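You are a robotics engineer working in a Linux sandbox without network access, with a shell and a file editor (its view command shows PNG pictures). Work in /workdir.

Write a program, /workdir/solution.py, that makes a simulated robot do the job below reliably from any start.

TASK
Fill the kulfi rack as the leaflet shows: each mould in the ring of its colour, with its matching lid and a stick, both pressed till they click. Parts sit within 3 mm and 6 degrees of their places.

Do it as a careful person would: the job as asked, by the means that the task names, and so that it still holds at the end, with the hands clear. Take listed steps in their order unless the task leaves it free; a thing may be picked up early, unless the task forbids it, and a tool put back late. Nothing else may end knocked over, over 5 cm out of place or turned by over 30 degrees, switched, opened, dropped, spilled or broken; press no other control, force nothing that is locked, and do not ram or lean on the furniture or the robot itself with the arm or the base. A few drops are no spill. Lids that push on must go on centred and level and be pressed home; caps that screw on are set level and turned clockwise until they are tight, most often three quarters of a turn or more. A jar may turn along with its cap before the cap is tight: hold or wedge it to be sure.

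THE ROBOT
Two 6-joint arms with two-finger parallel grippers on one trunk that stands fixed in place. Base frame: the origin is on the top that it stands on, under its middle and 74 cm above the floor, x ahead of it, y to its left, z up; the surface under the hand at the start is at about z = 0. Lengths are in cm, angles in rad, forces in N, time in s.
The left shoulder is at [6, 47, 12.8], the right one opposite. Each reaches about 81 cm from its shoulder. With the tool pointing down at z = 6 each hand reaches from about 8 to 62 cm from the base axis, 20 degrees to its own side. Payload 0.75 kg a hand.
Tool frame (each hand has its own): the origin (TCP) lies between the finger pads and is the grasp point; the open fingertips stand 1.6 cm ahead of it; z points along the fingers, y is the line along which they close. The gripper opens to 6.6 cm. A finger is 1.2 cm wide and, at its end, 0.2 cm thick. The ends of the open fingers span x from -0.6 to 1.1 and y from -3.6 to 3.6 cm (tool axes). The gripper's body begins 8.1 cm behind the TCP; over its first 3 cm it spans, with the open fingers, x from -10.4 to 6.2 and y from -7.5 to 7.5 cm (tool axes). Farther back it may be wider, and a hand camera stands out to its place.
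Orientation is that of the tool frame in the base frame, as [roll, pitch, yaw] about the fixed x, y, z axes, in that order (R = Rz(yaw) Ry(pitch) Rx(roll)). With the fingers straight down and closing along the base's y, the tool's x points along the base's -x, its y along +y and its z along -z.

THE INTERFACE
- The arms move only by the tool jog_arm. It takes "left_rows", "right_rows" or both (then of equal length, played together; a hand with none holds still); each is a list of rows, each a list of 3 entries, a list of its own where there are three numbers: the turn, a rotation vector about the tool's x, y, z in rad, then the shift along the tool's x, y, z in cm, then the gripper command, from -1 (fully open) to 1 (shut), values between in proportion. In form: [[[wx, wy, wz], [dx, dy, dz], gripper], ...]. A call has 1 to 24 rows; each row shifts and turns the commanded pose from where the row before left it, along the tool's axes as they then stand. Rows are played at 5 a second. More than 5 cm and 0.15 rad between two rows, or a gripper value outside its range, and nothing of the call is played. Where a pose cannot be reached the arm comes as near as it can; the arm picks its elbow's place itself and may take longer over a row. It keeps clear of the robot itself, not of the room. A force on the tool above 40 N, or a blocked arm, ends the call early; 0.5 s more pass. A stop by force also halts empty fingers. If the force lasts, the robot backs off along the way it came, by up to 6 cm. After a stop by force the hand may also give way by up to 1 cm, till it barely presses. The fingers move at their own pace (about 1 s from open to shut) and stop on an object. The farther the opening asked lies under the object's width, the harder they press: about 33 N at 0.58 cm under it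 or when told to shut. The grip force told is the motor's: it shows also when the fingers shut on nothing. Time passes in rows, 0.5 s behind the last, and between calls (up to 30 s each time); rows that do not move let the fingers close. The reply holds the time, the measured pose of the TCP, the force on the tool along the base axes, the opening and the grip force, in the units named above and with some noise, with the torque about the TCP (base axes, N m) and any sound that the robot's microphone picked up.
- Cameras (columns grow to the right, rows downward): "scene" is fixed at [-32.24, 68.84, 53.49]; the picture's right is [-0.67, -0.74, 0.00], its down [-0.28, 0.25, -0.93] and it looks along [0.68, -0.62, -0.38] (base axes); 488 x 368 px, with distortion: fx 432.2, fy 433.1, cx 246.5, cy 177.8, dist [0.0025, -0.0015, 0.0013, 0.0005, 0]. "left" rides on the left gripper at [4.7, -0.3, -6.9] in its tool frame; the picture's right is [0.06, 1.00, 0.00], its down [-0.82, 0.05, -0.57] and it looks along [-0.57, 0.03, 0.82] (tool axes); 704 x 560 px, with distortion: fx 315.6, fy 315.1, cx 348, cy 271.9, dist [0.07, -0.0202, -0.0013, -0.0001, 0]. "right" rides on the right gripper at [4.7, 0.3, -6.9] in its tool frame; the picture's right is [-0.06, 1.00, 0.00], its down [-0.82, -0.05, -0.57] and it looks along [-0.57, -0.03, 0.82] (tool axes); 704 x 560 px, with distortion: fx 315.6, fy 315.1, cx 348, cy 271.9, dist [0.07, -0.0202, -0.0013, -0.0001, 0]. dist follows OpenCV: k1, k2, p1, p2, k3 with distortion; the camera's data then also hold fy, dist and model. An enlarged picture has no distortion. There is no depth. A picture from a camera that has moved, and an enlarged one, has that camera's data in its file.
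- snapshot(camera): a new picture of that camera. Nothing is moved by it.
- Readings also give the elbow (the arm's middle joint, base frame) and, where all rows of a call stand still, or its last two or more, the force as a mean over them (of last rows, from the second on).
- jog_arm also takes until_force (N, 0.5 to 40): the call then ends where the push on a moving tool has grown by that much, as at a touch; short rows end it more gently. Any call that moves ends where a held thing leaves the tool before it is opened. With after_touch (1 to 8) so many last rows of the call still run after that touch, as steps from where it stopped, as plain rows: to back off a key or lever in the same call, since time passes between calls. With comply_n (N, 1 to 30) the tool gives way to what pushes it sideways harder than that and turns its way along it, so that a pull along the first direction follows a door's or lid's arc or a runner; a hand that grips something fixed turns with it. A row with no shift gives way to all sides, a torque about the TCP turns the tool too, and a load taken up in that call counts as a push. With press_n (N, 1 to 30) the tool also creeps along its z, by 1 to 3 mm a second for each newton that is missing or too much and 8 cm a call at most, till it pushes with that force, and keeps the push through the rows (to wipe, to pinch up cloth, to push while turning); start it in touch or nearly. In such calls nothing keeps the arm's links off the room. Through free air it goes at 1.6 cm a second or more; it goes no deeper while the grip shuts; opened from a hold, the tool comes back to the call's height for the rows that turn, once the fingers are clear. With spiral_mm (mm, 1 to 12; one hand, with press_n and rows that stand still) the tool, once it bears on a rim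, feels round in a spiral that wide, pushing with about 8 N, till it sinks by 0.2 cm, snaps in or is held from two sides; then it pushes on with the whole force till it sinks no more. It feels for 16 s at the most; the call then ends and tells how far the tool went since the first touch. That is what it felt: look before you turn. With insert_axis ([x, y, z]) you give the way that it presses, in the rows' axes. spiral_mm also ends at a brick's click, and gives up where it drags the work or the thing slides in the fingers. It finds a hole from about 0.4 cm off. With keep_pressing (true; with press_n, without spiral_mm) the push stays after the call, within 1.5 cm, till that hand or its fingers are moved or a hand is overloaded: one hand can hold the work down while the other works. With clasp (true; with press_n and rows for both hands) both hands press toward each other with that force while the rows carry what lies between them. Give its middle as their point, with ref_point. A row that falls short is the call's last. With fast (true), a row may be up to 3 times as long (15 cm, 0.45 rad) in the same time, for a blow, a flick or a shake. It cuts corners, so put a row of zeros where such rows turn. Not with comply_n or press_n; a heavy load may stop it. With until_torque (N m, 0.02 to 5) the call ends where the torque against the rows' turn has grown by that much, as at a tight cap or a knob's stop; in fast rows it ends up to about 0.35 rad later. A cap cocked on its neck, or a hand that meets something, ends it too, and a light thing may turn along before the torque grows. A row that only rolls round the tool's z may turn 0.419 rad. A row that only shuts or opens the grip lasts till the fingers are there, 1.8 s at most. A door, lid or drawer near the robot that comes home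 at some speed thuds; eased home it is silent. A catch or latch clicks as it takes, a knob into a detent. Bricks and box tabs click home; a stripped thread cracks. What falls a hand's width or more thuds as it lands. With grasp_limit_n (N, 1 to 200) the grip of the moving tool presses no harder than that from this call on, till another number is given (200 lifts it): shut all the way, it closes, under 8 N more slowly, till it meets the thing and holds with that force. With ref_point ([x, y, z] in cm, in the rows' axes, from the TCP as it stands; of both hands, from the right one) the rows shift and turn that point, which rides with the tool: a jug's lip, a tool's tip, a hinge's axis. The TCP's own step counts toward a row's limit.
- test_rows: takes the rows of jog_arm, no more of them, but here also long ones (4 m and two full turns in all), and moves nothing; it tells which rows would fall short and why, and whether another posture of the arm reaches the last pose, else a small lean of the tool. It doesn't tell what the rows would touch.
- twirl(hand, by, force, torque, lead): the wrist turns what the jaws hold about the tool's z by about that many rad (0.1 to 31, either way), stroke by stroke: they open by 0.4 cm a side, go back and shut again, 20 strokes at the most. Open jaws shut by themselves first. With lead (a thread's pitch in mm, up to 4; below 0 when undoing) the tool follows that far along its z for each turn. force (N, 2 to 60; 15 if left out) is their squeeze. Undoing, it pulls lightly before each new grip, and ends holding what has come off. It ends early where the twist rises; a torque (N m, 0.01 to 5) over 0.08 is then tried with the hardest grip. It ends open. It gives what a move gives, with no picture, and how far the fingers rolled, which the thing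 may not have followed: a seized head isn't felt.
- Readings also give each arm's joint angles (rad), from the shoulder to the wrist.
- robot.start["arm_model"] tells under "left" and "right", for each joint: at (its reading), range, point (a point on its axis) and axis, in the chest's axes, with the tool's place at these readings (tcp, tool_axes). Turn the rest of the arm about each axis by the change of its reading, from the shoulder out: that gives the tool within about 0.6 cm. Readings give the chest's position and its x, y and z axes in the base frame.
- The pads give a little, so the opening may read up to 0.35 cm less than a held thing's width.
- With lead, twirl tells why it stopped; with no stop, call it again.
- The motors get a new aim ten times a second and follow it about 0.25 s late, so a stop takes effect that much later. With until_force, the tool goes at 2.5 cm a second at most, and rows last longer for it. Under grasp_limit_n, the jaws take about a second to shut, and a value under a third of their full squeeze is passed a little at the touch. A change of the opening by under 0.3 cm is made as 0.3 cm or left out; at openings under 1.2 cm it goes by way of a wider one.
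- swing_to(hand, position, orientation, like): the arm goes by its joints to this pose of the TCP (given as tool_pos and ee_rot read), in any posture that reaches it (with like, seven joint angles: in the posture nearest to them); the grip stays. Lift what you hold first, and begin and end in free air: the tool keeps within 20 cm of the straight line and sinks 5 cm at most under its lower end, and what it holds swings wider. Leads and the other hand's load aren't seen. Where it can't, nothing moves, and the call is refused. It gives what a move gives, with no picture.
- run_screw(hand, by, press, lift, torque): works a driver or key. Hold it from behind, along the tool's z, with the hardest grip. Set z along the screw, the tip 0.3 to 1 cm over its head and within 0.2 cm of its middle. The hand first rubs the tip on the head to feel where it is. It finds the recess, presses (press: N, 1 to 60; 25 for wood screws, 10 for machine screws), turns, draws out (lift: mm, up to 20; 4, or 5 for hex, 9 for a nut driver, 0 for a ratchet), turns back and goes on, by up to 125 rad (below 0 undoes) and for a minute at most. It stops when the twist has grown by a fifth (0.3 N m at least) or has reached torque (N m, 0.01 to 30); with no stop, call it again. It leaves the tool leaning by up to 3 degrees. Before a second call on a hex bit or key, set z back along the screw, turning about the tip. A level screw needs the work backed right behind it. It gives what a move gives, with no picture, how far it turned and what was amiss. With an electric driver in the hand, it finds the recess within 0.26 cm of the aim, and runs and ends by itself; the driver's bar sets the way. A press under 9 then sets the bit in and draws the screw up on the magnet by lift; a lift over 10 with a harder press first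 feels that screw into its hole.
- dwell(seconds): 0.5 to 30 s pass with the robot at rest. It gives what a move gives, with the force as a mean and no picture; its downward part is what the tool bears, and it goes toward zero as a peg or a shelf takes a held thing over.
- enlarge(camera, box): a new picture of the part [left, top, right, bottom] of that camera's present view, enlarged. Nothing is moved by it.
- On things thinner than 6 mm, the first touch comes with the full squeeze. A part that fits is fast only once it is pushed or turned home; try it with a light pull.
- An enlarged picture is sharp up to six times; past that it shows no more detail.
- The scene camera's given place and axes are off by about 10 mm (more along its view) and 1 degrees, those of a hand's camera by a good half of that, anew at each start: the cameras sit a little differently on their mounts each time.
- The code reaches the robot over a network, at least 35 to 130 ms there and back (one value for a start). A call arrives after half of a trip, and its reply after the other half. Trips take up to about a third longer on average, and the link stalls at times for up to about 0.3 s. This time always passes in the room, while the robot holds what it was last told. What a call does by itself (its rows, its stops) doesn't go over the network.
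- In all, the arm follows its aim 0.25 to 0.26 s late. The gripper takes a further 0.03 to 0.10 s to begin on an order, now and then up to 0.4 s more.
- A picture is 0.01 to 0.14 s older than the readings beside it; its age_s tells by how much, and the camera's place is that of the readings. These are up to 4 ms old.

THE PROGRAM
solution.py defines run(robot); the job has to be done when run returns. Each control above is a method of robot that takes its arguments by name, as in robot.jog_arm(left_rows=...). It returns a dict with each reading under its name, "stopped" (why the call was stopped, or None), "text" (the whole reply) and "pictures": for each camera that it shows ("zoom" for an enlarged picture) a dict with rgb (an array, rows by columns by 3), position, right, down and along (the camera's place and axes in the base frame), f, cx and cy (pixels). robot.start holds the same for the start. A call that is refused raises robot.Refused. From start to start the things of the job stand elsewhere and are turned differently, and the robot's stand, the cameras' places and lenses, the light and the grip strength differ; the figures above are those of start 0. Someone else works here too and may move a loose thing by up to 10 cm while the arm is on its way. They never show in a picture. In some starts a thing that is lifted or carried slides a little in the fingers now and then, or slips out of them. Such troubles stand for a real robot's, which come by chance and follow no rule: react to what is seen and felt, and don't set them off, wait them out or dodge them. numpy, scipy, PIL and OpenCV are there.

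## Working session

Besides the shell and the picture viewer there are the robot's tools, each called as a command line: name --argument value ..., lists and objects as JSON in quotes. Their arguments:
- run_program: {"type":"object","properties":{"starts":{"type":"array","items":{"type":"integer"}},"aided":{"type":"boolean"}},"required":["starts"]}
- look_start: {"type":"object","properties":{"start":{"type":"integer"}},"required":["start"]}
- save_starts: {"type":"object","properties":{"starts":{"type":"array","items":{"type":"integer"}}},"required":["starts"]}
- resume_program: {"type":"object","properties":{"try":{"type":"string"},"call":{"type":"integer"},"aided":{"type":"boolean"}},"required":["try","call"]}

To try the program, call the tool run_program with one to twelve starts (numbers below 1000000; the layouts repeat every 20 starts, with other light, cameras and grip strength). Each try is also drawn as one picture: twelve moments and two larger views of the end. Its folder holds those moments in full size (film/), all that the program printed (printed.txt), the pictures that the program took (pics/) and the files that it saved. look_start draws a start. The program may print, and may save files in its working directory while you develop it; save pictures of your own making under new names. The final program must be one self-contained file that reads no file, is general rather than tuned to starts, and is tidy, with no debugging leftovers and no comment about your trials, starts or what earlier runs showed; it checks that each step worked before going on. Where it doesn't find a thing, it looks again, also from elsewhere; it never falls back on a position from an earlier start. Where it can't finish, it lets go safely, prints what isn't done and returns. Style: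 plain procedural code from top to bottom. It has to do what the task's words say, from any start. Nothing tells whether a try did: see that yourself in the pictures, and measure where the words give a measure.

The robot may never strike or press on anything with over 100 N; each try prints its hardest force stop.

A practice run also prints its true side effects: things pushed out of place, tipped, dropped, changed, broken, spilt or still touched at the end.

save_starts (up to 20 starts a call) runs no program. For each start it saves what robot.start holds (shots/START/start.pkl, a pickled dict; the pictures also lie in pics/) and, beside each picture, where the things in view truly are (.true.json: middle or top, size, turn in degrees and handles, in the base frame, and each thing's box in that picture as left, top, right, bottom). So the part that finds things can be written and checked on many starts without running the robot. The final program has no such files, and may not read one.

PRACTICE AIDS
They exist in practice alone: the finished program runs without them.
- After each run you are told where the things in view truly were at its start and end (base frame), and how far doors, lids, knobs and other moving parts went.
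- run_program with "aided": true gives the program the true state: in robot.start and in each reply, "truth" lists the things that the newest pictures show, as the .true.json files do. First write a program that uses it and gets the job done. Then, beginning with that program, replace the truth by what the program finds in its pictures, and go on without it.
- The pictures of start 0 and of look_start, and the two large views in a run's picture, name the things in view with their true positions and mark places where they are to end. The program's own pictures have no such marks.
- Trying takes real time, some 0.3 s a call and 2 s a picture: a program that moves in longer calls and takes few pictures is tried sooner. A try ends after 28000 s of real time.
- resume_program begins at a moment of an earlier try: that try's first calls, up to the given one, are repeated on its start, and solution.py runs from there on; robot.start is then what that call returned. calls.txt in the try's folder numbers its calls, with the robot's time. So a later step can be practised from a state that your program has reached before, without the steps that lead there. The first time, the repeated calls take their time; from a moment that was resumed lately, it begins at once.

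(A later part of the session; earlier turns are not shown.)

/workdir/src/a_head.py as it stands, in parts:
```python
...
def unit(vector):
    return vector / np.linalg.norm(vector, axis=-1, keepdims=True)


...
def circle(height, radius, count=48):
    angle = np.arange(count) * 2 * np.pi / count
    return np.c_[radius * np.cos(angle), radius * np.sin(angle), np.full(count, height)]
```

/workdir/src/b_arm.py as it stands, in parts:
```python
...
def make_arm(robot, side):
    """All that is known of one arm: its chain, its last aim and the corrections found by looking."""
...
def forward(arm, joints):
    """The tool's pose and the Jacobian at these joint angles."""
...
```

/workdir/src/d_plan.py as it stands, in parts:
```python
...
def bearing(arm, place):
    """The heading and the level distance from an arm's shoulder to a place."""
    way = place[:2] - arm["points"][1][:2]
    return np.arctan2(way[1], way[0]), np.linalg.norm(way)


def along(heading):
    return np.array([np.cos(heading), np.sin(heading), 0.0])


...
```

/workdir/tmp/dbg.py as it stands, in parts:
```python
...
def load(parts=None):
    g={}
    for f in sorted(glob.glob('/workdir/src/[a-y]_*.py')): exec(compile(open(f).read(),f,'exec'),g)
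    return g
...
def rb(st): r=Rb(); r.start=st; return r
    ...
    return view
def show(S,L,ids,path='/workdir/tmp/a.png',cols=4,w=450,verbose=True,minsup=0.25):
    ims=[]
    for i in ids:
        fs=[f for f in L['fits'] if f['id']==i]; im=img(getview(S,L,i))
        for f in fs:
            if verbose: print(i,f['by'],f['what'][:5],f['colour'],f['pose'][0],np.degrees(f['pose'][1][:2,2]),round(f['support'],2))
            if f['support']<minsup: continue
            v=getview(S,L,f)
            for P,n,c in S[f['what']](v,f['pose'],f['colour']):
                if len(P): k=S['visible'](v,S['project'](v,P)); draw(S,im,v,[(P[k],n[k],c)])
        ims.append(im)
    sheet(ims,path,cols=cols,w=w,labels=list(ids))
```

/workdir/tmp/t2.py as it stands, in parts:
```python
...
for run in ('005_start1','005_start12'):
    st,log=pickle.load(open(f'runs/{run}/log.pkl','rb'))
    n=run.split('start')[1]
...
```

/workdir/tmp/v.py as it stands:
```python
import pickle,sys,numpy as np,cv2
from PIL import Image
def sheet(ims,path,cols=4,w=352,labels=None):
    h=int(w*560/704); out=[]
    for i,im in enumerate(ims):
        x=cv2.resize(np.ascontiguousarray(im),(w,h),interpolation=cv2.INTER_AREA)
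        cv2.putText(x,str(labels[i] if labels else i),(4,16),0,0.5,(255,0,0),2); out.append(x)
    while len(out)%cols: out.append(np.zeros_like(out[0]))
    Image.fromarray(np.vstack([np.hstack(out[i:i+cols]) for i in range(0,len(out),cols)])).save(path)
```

run_program --starts '[1,8]'

```text
start 1: the program ran to its end; ended at 134 s after 155 calls; force stops 0; side effects: none; picture: runs/017_start1/film.png
truly, at the start (base frame, cm): kulfi rack middle [38.3, 6.9, 2.8], turned -17.0 degrees; pink kulfi mould middle [25.3, 30.7, 5.3], turned -91.0 degrees; yellow kulfi mould middle [38.6, 40.9, 5.3], turned -91.0 degrees; green kulfi mould middle [42.3, 30.3, 5.3], turned -91.0 degrees; orange kulfi mould middle [33.8, 30.5, 5.3], turned -91.0 degrees; blue kulfi mould middle [29.6, 41.1, 5.3], turned -91.0 degrees; pink mould lid middle [38.8, -16.2, 1.2], turned -94.0 degrees; kulfi stick middle [24.3, -22.2, 4.9], turned -94.0 degrees; yellow mould lid middle [25.9, -9.0, 1.2], turned -94.0 degrees; kulfi stick middle [29.1, -22.5, 4.9], turned -94.0 degrees; green mould lid middle [29.8, -15.6, 1.2], turned -94.0 degrees; kulfi stick middle [33.9, -22.8, 4.9], turned -94.0 degrees; orange mould lid middle [43.5, -10.0, 1.2], turned -94.0 degrees; kulfi stick middle [38.6, -23.1, 4.9], turned -94.0 degrees; blue mould lid middle [34.7, -9.5, 1.2], turned -94.0 degrees; kulfi stick middle [43.4, -23.4, 4.9], turned -94.0 degrees
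truly, at the end (base frame, cm): kulfi rack middle [38.3, 6.9, 2.8], turned -17.0 degrees; pink kulfi mould middle [25.3, 30.7, 5.3], turned -91.0 degrees; yellow kulfi mould middle [38.6, 40.9, 5.3], turned -91.0 degrees; green kulfi mould middle [42.3, 30.3, 5.3], turned -91.0 degrees; orange kulfi mould middle [33.8, 30.5, 5.3], turned -91.0 degrees; blue kulfi mould middle [29.6, 41.1, 5.3], turned -91.0 degrees; pink mould lid middle [38.8, -16.2, 1.2], turned -94.0 degrees; kulfi stick middle [24.3, -22.2, 4.9], turned -94.0 degrees; yellow mould lid middle [25.9, -9.0, 1.2], turned -94.0 degrees; kulfi stick middle [29.1, -22.5, 4.9], turned -94.0 degrees; green mould lid middle [29.8, -15.6, 1.2], turned -94.0 degrees; kulfi stick middle [33.9, -22.8, 4.9], turned -94.0 degrees; orange mould lid middle [43.5, -10.0, 1.2], turned -94.0 degrees; kulfi stick middle [38.6, -23.1, 4.9], turned -94.0 degrees; blue mould lid middle [34.7, -9.5, 1.2], turned -94.0 degrees; kulfi stick middle [43.4, -23.4, 4.9], turned -94.0 degrees
right [ 32. -15.  23.] [ 31.92 -14.88  22.47] 0.8 chest axes: [[1.0, 0.0, 0.0], [0.0, 1.0, 0.0], [0.0, 0.0, 1.0]]
left [34.  8. 23.] [34.13  8.09 22.69] 89.0 chest axes: [[1.0, 0.0, 0.0], [0.0, 1.0, 0.0], [0.0, 0.0, 1.0]]
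cpu 1 calls 155

start 8: the program ran to its end; ended at 134 s after 154 calls; force stops 0; side effects: none; picture: runs/017_start8/film.png
truly, at the start (base frame, cm): kulfi rack middle [41.7, 6.8, 2.8], turned -109.0 degrees; pink kulfi mould middle [24.3, 31.0, 5.3], turned -92.0 degrees; yellow kulfi mould middle [37.6, 41.0, 5.3], turned -92.0 degrees; green kulfi mould middle [41.2, 30.4, 5.3], turned -92.0 degrees; orange kulfi mould middle [32.7, 30.7, 5.3], turned -92.0 degrees; blue kulfi mould middle [28.6, 41.3, 5.3], turned -92.0 degrees; pink mould lid middle [38.2, -18.8, 1.2], turned -91.0 degrees; kulfi stick middle [24.0, -25.6, 4.9], turned -91.0 degrees; yellow mould lid middle [25.0, -12.3, 1.2], turned -91.0 degrees; kulfi stick middle [28.8, -25.6, 4.9], turned -91.0 degrees; green mould lid middle [29.2, -18.8, 1.2], turned -91.0 degrees; kulfi stick middle [33.6, -25.7, 4.9], turned -91.0 degrees; orange mould lid middle [42.6, -12.5, 1.2], turned -91.0 degrees; kulfi stick middle [38.4, -25.7, 4.9], turned -91.0 degrees; blue mould lid middle [33.8, -12.4, 1.2], turned -91.0 degrees; kulfi stick middle [43.2, -25.8, 4.9], turned -91.0 degrees
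truly, at the end (base frame, cm): kulfi rack middle [41.7, 6.8, 2.8], turned -109.0 degrees; pink kulfi mould middle [24.3, 31.0, 5.3], turned -92.0 degrees; yellow kulfi mould middle [37.6, 41.0, 5.3], turned -92.0 degrees; green kulfi mould middle [41.2, 30.4, 5.3], turned -92.0 degrees; orange kulfi mould middle [32.7, 30.7, 5.3], turned -92.0 degrees; blue kulfi mould middle [28.6, 41.3, 5.3], turned -92.0 degrees; pink mould lid middle [38.2, -18.8, 1.2], turned -91.0 degrees; kulfi stick middle [24.0, -25.6, 4.9], turned -91.0 degrees; yellow mould lid middle [25.0, -12.3, 1.2], turned -91.0 degrees; kulfi stick middle [28.8, -25.6, 4.9], turned -91.0 degrees; green mould lid middle [29.2, -18.8, 1.2], turned -91.0 degrees; kulfi stick middle [33.6, -25.7, 4.9], turned -91.0 degrees; orange mould lid middle [42.6, -12.5, 1.2], turned -91.0 degrees; kulfi stick middle [38.4, -25.7, 4.9], turned -91.0 degrees; blue mould lid middle [33.8, -12.4, 1.2], turned -91.0 degrees; kulfi stick middle [43.2, -25.8, 4.9], turned -91.0 degrees
right [ 32. -16.  23.] [ 31.96 -15.91  22.41] 0.8 chest axes: [[1.0, 0.0, 0.0], [0.0, 1.0, 0.0], [0.0, 0.0, 1.0]]
left [28.  7. 28.] [28.01  7.11 27.55] 89.2 chest axes: [[1.0, 0.0, 0.0], [0.0, 1.0, 0.0], [0.0, 0.0, 1.0]]
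cpu 1 calls 154
```

```bash
cd /workdir && cat > tmp/t16.py <<'EOF'
import sys; sys.path.insert(0,'tmp')
from dbg import *
import matplotlib; matplotlib.use('Agg'); import matplotlib.pyplot as plt
fig,ax=plt.subplots(6,6,figsize=(19,13))
for run,col in (('017_start1','b'),('017_start8','r')):
    D=pickle.load(open(f'runs/{run}/log.pkl','rb'))['data']
    for d in D:
        if isinstance(d[1],str): print(run,d[0],d[1],(d[2]*1000).round(0),((d[3]-d[2])*1000).round(0))
    for r,(side,dist) in enumerate((('right',30),('right',45),('right',58),('right',69),('left',42),('left',57))):
        R=[d for d in D if d[0]==side and d[1]==dist]; q=np.array([d[2] for d in R])*1000; c=np.array([d[3] for d in R])*1000
        for j in range(6):
            s=slice(0,12) if j in (0,1,4) else slice(12,24); m=c[s,j].mean()
            ax[r,j].plot(c[s,j]-m,q[s,j]-m,col+'.-'); ax[r,j].plot([-35,35],[-35,35],'k:'); ax[r,j].set_title(f'{side}{dist} j{j}',fontsize=8); ax[r,j].grid(True)
plt.tight_layout(); plt.savefig('tmp/a.png',dpi=90)
EOF
python3 tmp/t16.py
```

```text
Traceback (most recent call last):
  File "/workdir/tmp/t16.py", line 3, in <module>
    import matplotlib; matplotlib.use('Agg'); import matplotlib.pyplot as plt
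    ^^^^^^^^^^^^^^^^^
ModuleNotFoundError: No module named 'matplotlib'
```

```bash
cd /workdir && cat > tmp/t16.py <<'EOF'
import sys; sys.path.insert(0,'tmp')
from dbg import *
W=220; im=np.full((6*W,6*W,3),255,np.uint8)
for run,col in (('017_start1',(0,0,255)),('017_start8',(255,0,0))):
    D=pickle.load(open(f'runs/{run}/log.pkl','rb'))['data']
    for d in D:
        if isinstance(d[1],str): print(run,d[0],d[1],(d[2]*1000).round(0),((d[3]-d[2])*1000).round(0))
    for r,(side,dist) in enumerate((('right',30),('right',45),('right',58),('right',69),('left',42),('left',57))):
        R=[d for d in D if d[0]==side and d[1]==dist]; q=np.array([d[2] for d in R])*1000; c=np.array([d[3] for d in R])*1000
        for j in range(6):
            s=slice(0,12) if j in (0,1,4) else slice(12,24); m=(c[s,j].max()+c[s,j].min())/2
            P=lambda x,y:(int(j*W+W/2+2.2*x),int(r*W+W/2-2.2*y))
            for g in range(-40,41,10):
                cv2.line(im,P(g,-45),P(g,45),(225,225,225)); cv2.line(im,P(-45,g),P(45,g),(225,225,225)) if col[2] else None
            cv2.line(im,P(-45,-45),P(45,45),(0,0,0)); cv2.putText(im,f'{side}{dist} j{j}',P(-45,42),0,.45,(0,0,0))
            pts=[P(a-m,b-m) for a,b in zip(c[s,j],q[s,j])]
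            for a,b in zip(pts,pts[1:]): cv2.line(im,a,b,col,1,cv2.LINE_AA); cv2.circle(im,b,2,col,-1)
Image.fromarray(im).save('tmp/a.png')
EOF
python3 tmp/t16.py
```

```text
017_start1 right sync [ 891.  191. 1337.    2. 1627.  884.] [-3. -9. -5. -2.  2.  3.]
017_start1 right travel [ 898. -248. 1883.   -3. 1427.   -3.] [  2. -12.  -3.   3.  -5.   2.]
017_start1 right travel [ 904.  248. 1300.   -4. 1511.    3.] [ -4.  -4. -19.   4.   7.  -4.]
017_start1 right travel [ 885.  674.  642.   -2. 1554.  -38.] [ 15.  -4. -27.   2.   3.  37.]
017_start1 right travel [ 873.  824.  546.   -2. 1051.   25.] [ 27.   9. -45.   2.   7. -26.]
017_start1 left sync [ 946.  464.  917.   -2. 1770.  943.] [ 2. -6. -1.  3. -2.  4.]
017_start1 left travel [ 902.  244. 1315.   -1. 1622.    1.] [ -2. -35.  12.   1. -16.  -1.]
017_start1 left travel [ 895.  693.  588.    1. 1637.   -9.] [  5. -17.   7.  -1. -15.   8.]
017_start8 right sync [ 873.  169. 1369.    3. 1623.  869.] [ -1. -14.  -1.  -3.  -4.   3.]
017_start8 right travel [ 896. -238. 1873.   -1. 1432.    0.] [  3. -22.   6.   1.  -9.  -1.]
017_start8 right travel [ 897.  250. 1286.   -4. 1525.   -8.] [ 3. -5. -7.  4. -6.  7.]
017_start8 right travel [ 901.  694.  603.   -1. 1574.   -1.] [ -1. -21.   7.   1. -14.  -0.]
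017_start8 right travel [ 899.  838.  521.    5. 1067.   -6.] [  1.  -2. -27.  -5.  -5.   5.]
017_start8 left sync [1066.  415.  828.    1. 1917. 1065.] [ 1. -6. -7. -0. -6.  2.]
017_start8 left travel [ 903.  235. 1330.    1. 1608.    4.] [ -3. -25.  -4.  -1.  -1.  -5.]
017_start8 left travel [ 901.  680.  623.    1. 1613.   -2.] [ -1.  -2. -32.  -1.  11.   1.]
```

View /workdir/tmp/a.png

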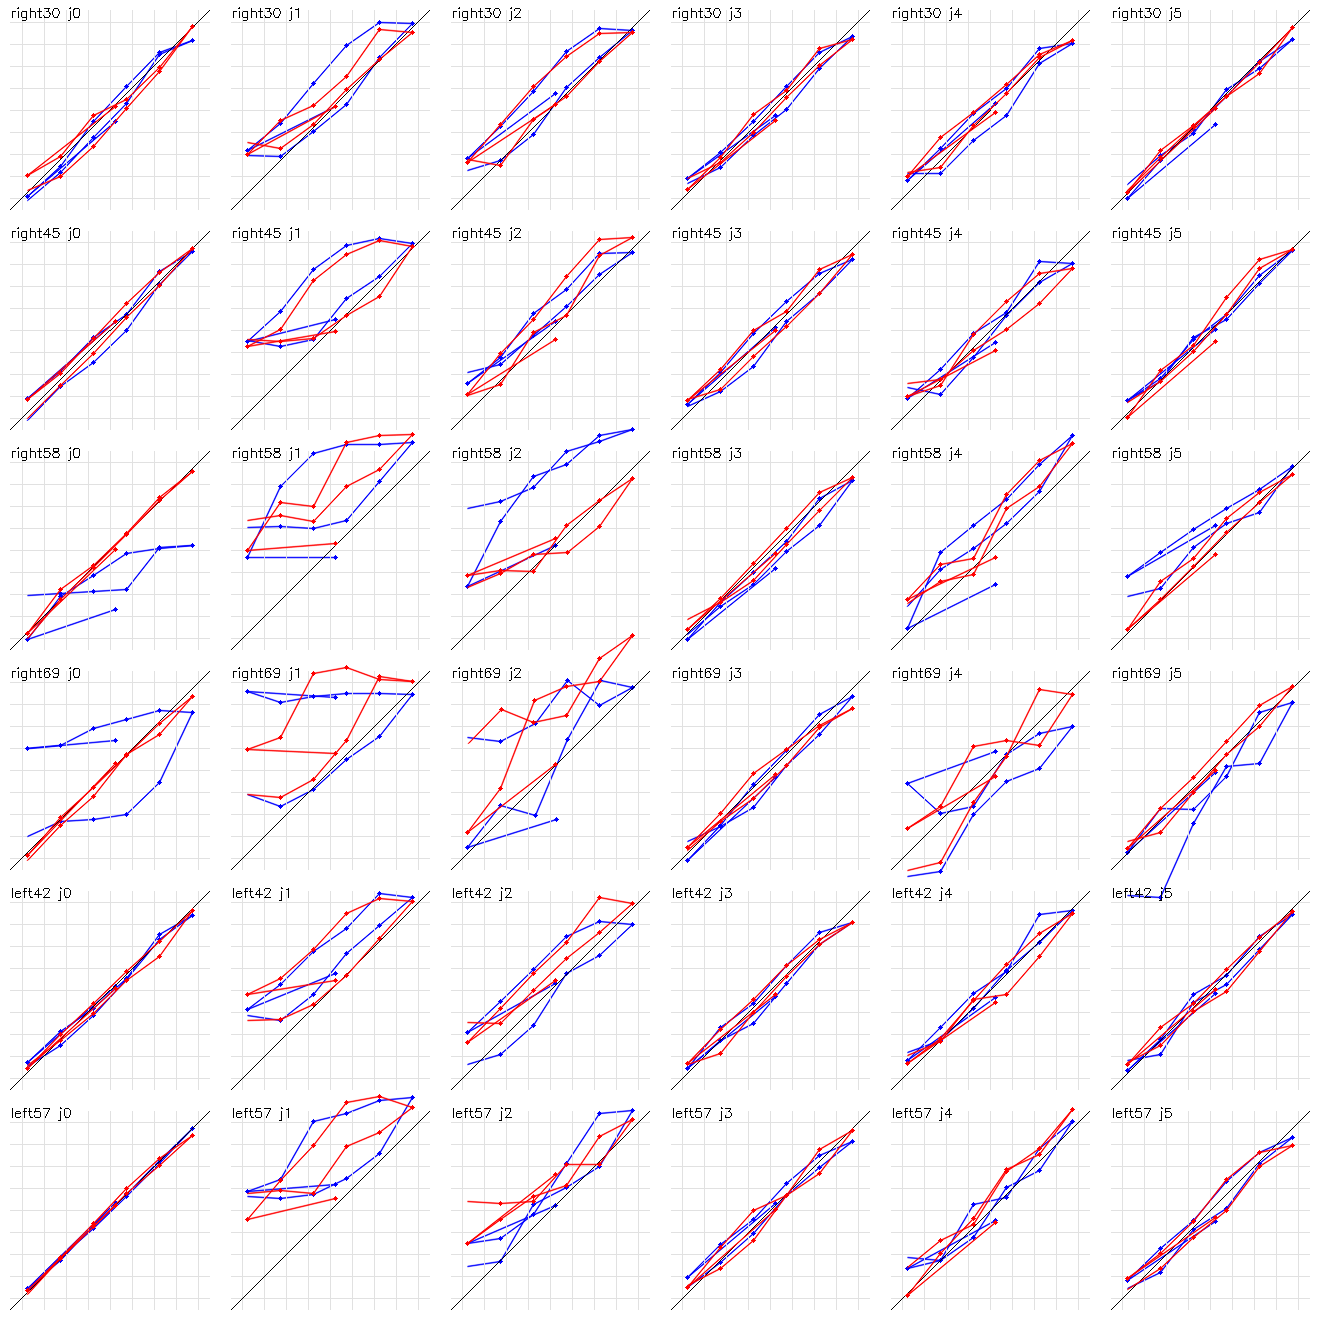

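```bash
cd /workdir && cat > tmp/t17.py <<'EOF'
import sys; sys.path.insert(0,'tmp')
from dbg import *
S=load(); globals().update(S)
st=pickle.load(open('shots/8/start.pkl','rb'))
D=pickle.load(open(f'runs/017_start8/log.pkl','rb'))['data']
f=lambda a,k=1000:' '.join(f'{x*k:5.0f}' for x in a)
for side,dist in (('right',69),('left',57)):
    arm=make_arm(rb(st),side); R=[d for d in D if d[0]==side and d[1]==dist]; c0=R[11][3]
    for d in R:
        p,r,_=forward(arm,d[2]); pc,rc,_=forward(arm,d[3]); h=along(bearing(arm,p)[0])
        w=p-20*r[:,2]; wc=pc-20*rc[:,2]; u=unit(w-arm['points'][1])
        print('c',f(d[3]-c0),'| q',f(d[2]-c0),'| err r,z,wristr',f([(p-pc)@h,(p-pc)[2],(w-wc)@u],10),'| F',f([d[4]@h,d[4][2]],1))
    print()
EOF
python3 tmp/t17.py
```

```text
c   -40   -40     1    -0   -40     0 | q   -44   -14    32     1   -48    -2 | err r,z,wristr     2   -31    -1 | F    19     4
c   -25   -25     0    -0   -25     0 | q   -28   -15    38    -1   -45    -3 | err r,z,wristr     1   -20    -2 | F     4     1
c   -10   -10     0     0   -10     0 | q   -14    -7    24     2   -17    -7 | err r,z,wristr    -0   -12    -1 | F   -14    -4
c     5     5    -0     0     5    -0 | q     5    11    17    -2     3     0 | err r,z,wristr    -1   -11    -1 | F   -11    -3
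c    20    20    -0     0    20    -0 | q    13    40   -12     3    34    -6 | err r,z,wristr     0   -11     1 | F   -14    -4
c    35    35    -0     0    35     0 | q    31    38    14     3    32    -5 | err r,z,wristr    -1    -7    -1 | F    -3     1
c    20    20     0    -0    20     0 | q    18    39    35     3     8    -2 | err r,z,wristr    -1   -26    -1 | F    14     1
c     5     5    -0    -0     5     0 | q     4    44    17     4    11    -1 | err r,z,wristr     0   -35    -0 | F     3    -4
c   -10   -10     1    -0   -10     0 | q   -11    41   -13     6     8    -2 | err r,z,wristr     2   -32     1 | F     2    -3
c   -25   -25     0    -0   -25     0 | q   -24    12     5     2   -19    -2 | err r,z,wristr     2   -29     0 | F    18     4
c   -40   -40     1    -0   -40     0 | q   -42     7    -4     1   -29    -0 | err r,z,wristr     3   -32     1 | F     1    -3
c     0     0     0     0     0     0 | q     0     5    20    -2    -5     2 | err r,z,wristr    -0   -11    -1 | F   -14    -4
c    -0    -0   -39   -40    -0   -40 | q    -1     6    10   -39    -8   -35 | err r,z,wristr    -2   -25    -2 | F    -1    -1
c    -0    -0   -25   -25    -0   -25 | q    -1     4    25   -26   -19   -31 | err r,z,wristr    -1   -21    -2 | F    13     4
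c    -0    -0   -10   -10    -0   -10 | q    -1     7    19   -15    -7   -13 | err r,z,wristr    -1   -16    -1 | F    -1    -0
c    -0     0     5     5     0     5 | q    -0     7    22    -0    -0     5 | err r,z,wristr    -1   -12    -1 | F    -8    -2
c    -0    -0    20    20    -0    20 | q    -1     3    48    17   -11    17 | err r,z,wristr    -1   -13    -1 | F     6     2
c    -0     0    35    35     0    35 | q     1     4    59    25   -12    36 | err r,z,wristr    -0   -11    -1 | F     4     3
c     0    -0    20    20    -0    20 | q     1    11    38    18    -2    27 | err r,z,wristr    -1   -15    -1 | F     1     2
c     0    -0     5     5    -0     5 | q     1    13    36     7    -7    10 | err r,z,wristr    -1   -21    -1 | F    -3    -1
c     0    -0   -10   -10    -0   -10 | q     1    12    29    -4   -10    -6 | err r,z,wristr    -1   -23    -2 | F    -8    -3
c     0    -0   -25   -25    -0   -25 | q     1    17   -11   -22     3   -20 | err r,z,wristr     0   -18    -0 | F   -12    -6
c    -0    -0   -40   -40    -0   -40 | q     1    22   -31   -38     7   -38 | err r,z,wristr     0   -20    -0 | F    -9    -3
c    -0     0    -0     0     0    -0 | q     1    14     0    -5     8    -3 | err r,z,wristr    -0   -11     0 | F     5     3

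c   -40   -40     0     0   -40     0 | q   -41     5    -5     1   -28    -3 | err r,z,wristr     3   -25     1 | F     5    -1
c   -25   -25     0     0   -25     0 | q   -25     6    -9    -1   -16    -1 | err r,z,wristr     2   -15     1 | F    -6    -4
c   -10   -10     0    -0   -10     0 | q   -10     5    -1    -1    -9     1 | err r,z,wristr     1    -8     0 | F    -8    -3
c     5     5     0     0     5     0 | q     5    26   -11    -0    15    -2 | err r,z,wristr     1    -9     1 | F   -15    -7
c    20    20    -0     0    20    -0 | q    18    32    -6    -0    25    -2 | err r,z,wristr     1    -5     0 | F     5     4
c    35    35    -0     0    35     0 | q    31    44     2     1    43    -0 | err r,z,wristr    -1    -6    -0 | F   -15    -6
c    20    20     0     0    20     0 | q    21    49     3     1    23    -2 | err r,z,wristr     1   -18     0 | F    17     5
c     5     5     0    -0     5    -0 | q     7    46     7     1    16    -2 | err r,z,wristr     0   -26     0 | F     6    -2
c   -10   -10     0    -0   -10    -0 | q    -8    27     8    -0    -7    -0 | err r,z,wristr     2   -24     0 | F     5    -2
c   -25   -25     0    -0   -25    -0 | q   -24    11    10    -1   -22     0 | err r,z,wristr     2   -24    -0 | F    11     2
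c   -40   -40     0    -0   -40    -0 | q   -39    -7    14    -2   -42     0 | err r,z,wristr     2   -24    -0 | F    15     4
c     0     0     0     0     0     0 | q    -0     3    12    -0    -8    -1 | err r,z,wristr     1    -5    -1 | F     1     2
c     0    -0   -40   -40    -0   -40 | q     0     3     1   -37   -13   -39 | err r,z,wristr    -1   -15    -2 | F    -2    -1
c    -0    -0   -25   -25    -0   -25 | q    -0     3     1   -29   -12   -29 | err r,z,wristr     0   -10    -1 | F     3     2
c    -0    -0   -10   -10    -0   -10 | q     0     8     1   -16     2   -15 | err r,z,wristr    -1    -8    -1 | F    -6    -1
c    -0    -0     5     5    -0     5 | q    -0     8    18     4    -7    -3 | err r,z,wristr     1    -9    -1 | F     7     4
c    -0     0    20    20     0    20 | q    -0    14    18    14     4    17 | err r,z,wristr     1    -8     0 | F     6     4
c    -0    -0    35    35    -0    35 | q     0    15    39    34     1    27 | err r,z,wristr     0   -10    -0 | F     9     5
c     0    -0    20    20    -0    20 | q     0    13    31    25     4    24 | err r,z,wristr    -1   -11    -1 | F   -13    -5
c     0    -0     5     5    -0     5 | q     0    15     9     4    10    11 | err r,z,wristr    -1   -10    -0 | F   -15    -6
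c     0    -0   -10   -10    -0   -10 | q    -0    14     3    -3     4    -8 | err r,z,wristr    -1   -13    -1 | F   -10    -6
c     0    -0   -25   -25    -0   -25 | q    -0    11    -7   -19     3   -22 | err r,z,wristr    -1   -12    -1 | F   -12    -6
c     0    -0   -40   -40    -0   -40 | q     0    11   -18   -38     2   -34 | err r,z,wristr    -1   -14    -1 | F    -1    -0
c    -0    -0     0     0    -0     0 | q    -0    12    14    -2    -2    -6 | err r,z,wristr    -0   -11    -1 | F    12     4
```

```bash
cd /workdir && ls -la . src tmp runs && cat src/a_head.py src/b_arm.py
```

```text
.:
total 80
drwxr-xr-x  8 agent agent  4096 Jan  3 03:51 .
drwxr-xr-x 22 root  root   4096 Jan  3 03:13 ..
drwxr-xr-x  2 agent agent  4096 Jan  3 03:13 pics
drwxr-xr-x 19 agent agent  4096 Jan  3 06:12 runs
drwxr-xr-x 22 agent agent  4096 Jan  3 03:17 shots
-rw-r--r--  1 agent agent 46796 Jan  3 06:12 solution.py
drwxr-xr-x  2 agent agent  4096 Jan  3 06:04 src
drwxr-xr-x  3 agent agent  4096 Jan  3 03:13 start0
drwxr-xr-x  2 agent agent  4096 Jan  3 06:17 tmp

runs:
total 76
drwxr-xr-x 19 agent agent 4096 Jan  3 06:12 .
drwxr-xr-x  8 agent agent 4096 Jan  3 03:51 ..
drwxr-xr-x  4 agent agent 4096 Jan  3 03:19 003_start1
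drwxr-xr-x  4 agent agent 4096 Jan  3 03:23 004_start1
drwxr-xr-x  4 agent agent 4096 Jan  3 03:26 005_start1
drwxr-xr-x  4 agent agent 4096 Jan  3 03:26 005_start12
drwxr-xr-x  4 agent agent 4096 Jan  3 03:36 006_start1
drwxr-xr-x  4 agent agent 4096 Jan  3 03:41 007_start8
drwxr-xr-x  4 agent agent 4096 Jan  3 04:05 008_start1
drwxr-xr-x  4 agent agent 4096 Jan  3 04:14 009_start1
drwxr-xr-x  4 agent agent 4096 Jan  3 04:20 010_start1
drwxr-xr-x  4 agent agent 4096 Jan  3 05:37 011_start1
drwxr-xr-x  4 agent agent 4096 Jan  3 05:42 012_start1
drwxr-xr-x  4 agent agent 4096 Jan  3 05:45 013_start1
drwxr-xr-x  4 agent agent 4096 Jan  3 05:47 014_start1
drwxr-xr-x  4 agent agent 4096 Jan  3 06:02 015_start1
drwxr-xr-x  4 agent agent 4096 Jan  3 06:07 016_start1
drwxr-xr-x  4 agent agent 4096 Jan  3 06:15 017_start1
drwxr-xr-x  4 agent agent 4096 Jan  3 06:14 017_start8

src:
total 68
drwxr-xr-x 2 agent agent  4096 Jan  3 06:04 .
drwxr-xr-x 8 agent agent  4096 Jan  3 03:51 ..
-rw-r--r-- 1 agent agent  3018 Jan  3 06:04 a_head.py
-rw-r--r-- 1 agent agent  5058 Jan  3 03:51 b_arm.py
-rw-r--r-- 1 agent agent 18091 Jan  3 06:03 c_see.py
-rw-r--r-- 1 agent agent  5599 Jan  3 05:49 d_plan.py
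-rw-r--r-- 1 agent agent  4943 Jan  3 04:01 e_survey.py
-rw-r--r-- 1 agent agent  5642 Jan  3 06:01 f_steps.py
-rw-r--r-- 1 agent agent  3207 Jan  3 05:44 z_dev.py

tmp:
total 10404
drwxr-xr-x 2 agent agent    4096 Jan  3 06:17 .
drwxr-xr-x 8 agent agent    4096 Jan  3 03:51 ..
-rw-r--r-- 1 agent agent  292521 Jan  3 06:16 a.png
-rw-r--r-- 1 agent agent  552931 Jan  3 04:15 b.png
-rw-r--r-- 1 agent agent     648 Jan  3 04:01 build.py
-rw-r--r-- 1 agent agent 1323508 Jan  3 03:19 c.png
-rw-r--r-- 1 agent agent     668 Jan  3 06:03 c.py
-rw-r--r-- 1 agent agent    2248 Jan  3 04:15 dbg.py
-rw-r--r-- 1 agent agent    3101 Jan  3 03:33 fing.py
-rw-r--r-- 1 agent agent    1119 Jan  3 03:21 geo.py
-rw-r--r-- 1 agent agent 3175421 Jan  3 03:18 hands.png
-rw-r--r-- 1 agent agent    1889 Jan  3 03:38 kin.py
-rw-r--r-- 1 agent agent    2850 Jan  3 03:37 prof.py
-rw-r--r-- 1 agent agent     768 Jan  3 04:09 r1.py
-rw-r--r-- 1 agent agent    1158 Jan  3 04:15 r2.py
-rw-r--r-- 1 agent agent    1849 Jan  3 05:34 r3.py
-rw-r--r-- 1 agent agent    1218 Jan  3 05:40 r4.py
-rw-r--r-- 1 agent agent    1615 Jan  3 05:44 r5.py
-rw-r--r-- 1 agent agent    1069 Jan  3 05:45 r6.py
-rw-r--r-- 1 agent agent    1125 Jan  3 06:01 r7.py
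-rw-r--r-- 1 agent agent    3286 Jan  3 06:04 r8.py
-rw-r--r-- 1 agent agent    2817 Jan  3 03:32 rack.py
-rw-r--r-- 1 agent agent     304 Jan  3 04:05 s.py
-rw-r--r-- 1 agent agent 2597324 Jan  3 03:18 scenes0.png
-rw-r--r-- 1 agent agent 2531593 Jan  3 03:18 scenes1.png
-rw-r--r-- 1 agent agent    2780 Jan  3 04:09 shape.py
-rw-r--r-- 1 agent agent    1242 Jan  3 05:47 sp.pkl
-rw-r--r-- 1 agent agent     754 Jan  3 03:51 t1.py
-rw-r--r-- 1 agent agent    1157 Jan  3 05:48 t10.py
-rw-r--r-- 1 agent agent    1063 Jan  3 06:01 t11.py
-rw-r--r-- 1 agent agent     578 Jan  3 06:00 t12.py
-rw-r--r-- 1 agent agent    1149 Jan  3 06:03 t13.py
-rw-r--r-- 1 agent agent    1631 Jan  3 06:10 t14.py
-rw-r--r-- 1 agent agent    1059 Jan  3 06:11 t15.py
-rw-r--r-- 1 agent agent    1251 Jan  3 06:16 t16.py
-rw-r--r-- 1 agent agent     694 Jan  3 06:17 t17.py
-rw-r--r-- 1 agent agent    1456 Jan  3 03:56 t2.py
-rw-r--r-- 1 agent agent    2465 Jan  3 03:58 t3.py
-rw-r--r-- 1 agent agent     810 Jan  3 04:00 t4.py
-rw-r--r-- 1 agent agent     601 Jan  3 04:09 t5.py
-rw-r--r-- 1 agent agent     640 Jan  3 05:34 t6.py
-rw-r--r-- 1 agent agent     870 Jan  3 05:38 t7.py
-rw-r--r-- 1 agent agent     804 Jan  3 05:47 t8.py
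-rw-r--r-- 1 agent agent     826 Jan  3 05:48 t9.py
-rw-r--r-- 1 agent agent     501 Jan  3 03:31 v.py
-rw-r--r-- 1 agent agent    2122 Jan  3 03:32 vis.py
"""Fill the kulfi rack: moulds into their rings, then lids, then sticks.

Lengths are in cm and angles in rad. A pose is a pair (position, rotation matrix) in the base frame.
"""
import cv2
import numpy as np
from scipy.spatial.transform import Rotation

UP = np.array([0.0, 0.0, 1.0])
EYE = np.eye(3)

# Hue and its tolerance, in degrees.
HUES = {"pink": (335, 22), "yellow": (46, 10), "green": (120, 35), "orange": (20, 10), "blue": (215, 16)}

# The rack: ring centres on its top plate, and the leaflet's two groups of moulds.
RINGS = {"pink": (-7.6, 3.3), "yellow": (0.0, 3.3), "green": (7.6, 3.3), "orange": (-3.8, -3.3), "blue": (3.8, -3.3)}
MOULD_STEPS = (("green", "yellow", "pink"), ("blue", "orange"))
RACK_TOP, RING_OUTER, RING_INNER = 5.6, 2.89, 2.09
SEAT, BLOCK_TOP, SAFE_HEIGHT = 10.55, 5.0, 20.0

# Convex sections of the parts as (height, radius), from a mould's rim, a lid's lower edge, a stick's flange.
MOULD = ((-9.7, 1.35), (-1.25, 2.25), (-0.1, 2.25), (0.0, 2.165))
BORE, FILLING, LID_DEPTH = 2.047, -0.59, 0.85
LID = ((0.0, 2.6), (1.18, 2.6), (1.27, 2.53), (1.6, 0.8))
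FLANGE = ((0.0, 0.85), (0.25, 0.85), (0.55, 0.6))
HANDLE = ((0.55, 0.6), (3.87, 0.65), (4.3, 0.5))
SHAFT = ((-4.5, 0.145), (-4.07, 0.308), (0.0, 0.308))

# For each kind of part: its height where it waits and its radius and top from there; where it is gripped,
# along the fingers and up the part; its width there; how far the fingers open for it; its height when carried.
PARTS = {
    "mould": {"rest": 10.1, "radius": 2.25, "top": 0.0, "pad": 0.6, "grip": -0.6, "width": 4.5, "open": 6.6, "carry": 23.3},
    "lid": {"rest": 0.4, "radius": 2.6, "top": 1.9, "pad": 1.2, "grip": 0.85, "width": 5.2, "open": 6.6, "carry": 14.0},
    "stick": {"rest": 5.0, "radius": 0.85, "top": 4.5, "pad": 0.9, "grip": 1.8, "width": 1.2, "open": 3.6, "carry": 18.6},
}

# The middle of the fingertips in the tool's axes, and half the dead band that friction leaves each joint.
FINGERTIP = np.array([0.37, 0.0, 1.63])
DEAD_BAND = np.array([3.5, 10.0, 8.0, 4.0, 5.0, 4.0]) * 1e-3
JOINTS = [0, 1, 3, 4, 5, 6]
HAND_LENGTH, WRIST_REACH = 20.0, 58.5


def turn(vector):
    return Rotation.from_rotvec(vector).as_matrix()


def turn_vector(rot):
    return Rotation.from_matrix(rot).as_rotvec()


def unit(vector):
    return vector / np.linalg.norm(vector, axis=-1, keepdims=True)


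def levelling(axis):
    """The least rotation that brings an axis upright."""
    cross = np.cross(axis, UP)
    return turn(cross / max(np.linalg.norm(cross), 1e-9) * np.arctan2(np.linalg.norm(cross), axis[2]))


def lean_of(rot):
    return np.arccos(np.clip(rot[2, 2], -1, 1))


def attitude(heading, lean):
    """The tool pointing down, leaning forward along a heading, its closing line level."""
    return turn(UP * heading) @ turn([0, -lean, 0]) @ np.diag([-1.0, 1.0, -1.0])


def circle(height, radius, count=48):
    angle = np.arange(count) * 2 * np.pi / count
    return np.c_[radius * np.cos(angle), radius * np.sin(angle), np.full(count, height)]


# ---------------------------------------------------------------- arms

def make_arm(robot, side):
    """All that is known of one arm: its chain, its last aim and the corrections found by looking."""
    start = robot.start
    model, chest = start["arm_model"][side], np.array(start["chest position"])
    arm = {"robot": robot, "side": side, "zero": np.array(model["at"])[JOINTS],
           "points": np.array(model["point"])[JOINTS] + chest, "axes": unit(np.array(model["axis"])[JOINTS]),
           "range": np.array(model["range"])[JOINTS],
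           "home": (np.array(model["tcp"]) + chest, turn(turn_vector(np.array(model["tool_axes"]).T))),
           "skew": EYE, "offset": np.zeros(3), "play": np.zeros(6), "opening": 6.6}
    take_readings(arm, start)
    arm["aim"] = arm["read"]
    pos, rot = arm["read"]
    lens_pos, lens_rot = camera_pose(start["pictures"][side])
    arm["mount_given"] = arm["mount"] = (rot.T @ (lens_pos - pos), rot.T @ lens_rot)
    return arm


def take_readings(arm, reply):
    side = arm["side"]
    arm["read"] = (np.array(reply[side + "_tool_pos"]), Rotation.from_euler("xyz", reply[side + "_ee_rot"]).as_matrix())
    arm["joints"] = inverse(arm, *arm["read"], np.array(reply[side + "_joint angles"])[JOINTS])
    arm["width"] = reply[side + "_gripper_width"]
    arm["force"] = np.array(reply[side + "_force"])


def forward(arm, joints):
    """The tool's pose and the Jacobian at these joint angles."""
    rot, shift, axes, points = EYE, np.zeros(3), [], []
    for axis, point, step in zip(arm["axes"], arm["points"], turn(arm["axes"] * (joints - arm["zero"])[:, None])):
        axes.append(rot @ axis)
        points.append(rot @ point + shift)
        shift, rot = shift + rot @ (point - step @ point), rot @ step
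    pos = rot @ arm["home"][0] + shift
    return pos, rot @ arm["home"][1], np.vstack([np.cross(axes, pos - np.array(points)).T, np.transpose(axes)])


def inverse(arm, pos, rot, joints):
    """The joint angles for a pose, found from nearby ones."""
    weight = np.array([1, 1, 1, 20, 20, 20.0])
    for _ in range(25):
        at, facing, jacobian = forward(arm, joints)
        error = np.r_[pos - at, turn_vector(rot @ facing.T)] * weight
        if np.abs(error).max() < 0.002:
            break
        jacobian = jacobian * weight[:, None]
        step = np.linalg.solve(jacobian.T @ jacobian + 0.2 * np.eye(6), jacobian.T @ error)
        joints = joints + step / max(1.0, np.abs(step).max() / 0.4)
    return joints


def tool_pose(arm):
    """Where the tool truly is, as far as the pictures have shown."""
    return arm["read"][0] + arm["offset"], arm["skew"] @ arm["read"][1]


def play_rows(arm, aims, pace=3.0, **options):
    """Lead the commanded pose in straight lines through the given poses."""
    side, rows, (pos, rot) = arm["side"], [], arm["aim"]
    command = float(np.clip(1 - arm["opening"] / 3.3, -1, 1))
    for next_pos, next_rot in aims:
        spin, shift = turn_vector(rot.T @ next_rot), next_pos - pos
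        count = int(max(1, np.ceil(np.linalg.norm(shift) / pace), np.ceil(np.linalg.norm(spin) / 0.12)))
        for _ in range(count):
            rows.append([(spin / count).tolist(), (rot.T @ shift / count).tolist(), command])
            rot = rot @ turn(spin / count)
        pos = next_pos
    lag = inverse(arm, *arm["aim"], arm["joints"]) - arm["joints"]
    for first in range(0, len(rows), 24):
        reply = arm["robot"].jog_arm(**{side + "_rows": rows[first:first + 24]}, **options)
        if reply["stopped"]:
            break
    take_readings(arm, reply)
    arm["aim"] = arm["read"] if reply["stopped"] else (pos, rot)
    lag = inverse(arm, *arm["aim"], arm["joints"]) - arm["joints"] - lag
    arm["play"] = np.clip(arm["play"] + lag, -DEAD_BAND, DEAD_BAND)
    return reply


def travel(arm, *poses, pace=3.0, **options):
    """Go through true poses in free air, without care for the last millimetres."""
    return play_rows(arm, [(pos - arm["offset"], arm["skew"].T @ rot) for pos, rot in poses], pace, **options)


def step_to(arm, pos, rot, pace=1.0, **options):
    """A short move to a true pose, with each joint led across its dead band."""
    change = inverse(arm, pos - arm["offset"], arm["skew"].T @ rot, arm["joints"]) - arm["joints"]
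    lead = (DEAD_BAND * np.sign(change) - arm["play"]) * np.clip(np.abs(change) / 0.002 - 0.3, 0, 1)
    aim = inverse(arm, *arm["aim"], arm["joints"]) + change + lead
    return play_rows(arm, [forward(arm, aim)[:2]], pace, **options)


def settle(arm, pos, rot, within=0.08, tries=5):
    """Step to a true pose till the readings agree with it."""
    for _ in range(tries):
        reply = step_to(arm, pos, rot)
        at, facing = tool_pose(arm)
        miss = (at - pos) * [1, 1, 0.5]
        if reply["stopped"] or (np.linalg.norm(miss) < within and np.linalg.norm(turn_vector(facing.T @ rot)) < 0.015):
            break
    return reply


def set_fingers(arm, opening, **options):
    arm["opening"] = opening
    return play_rows(arm, [arm["aim"]] * 2, **options)
```

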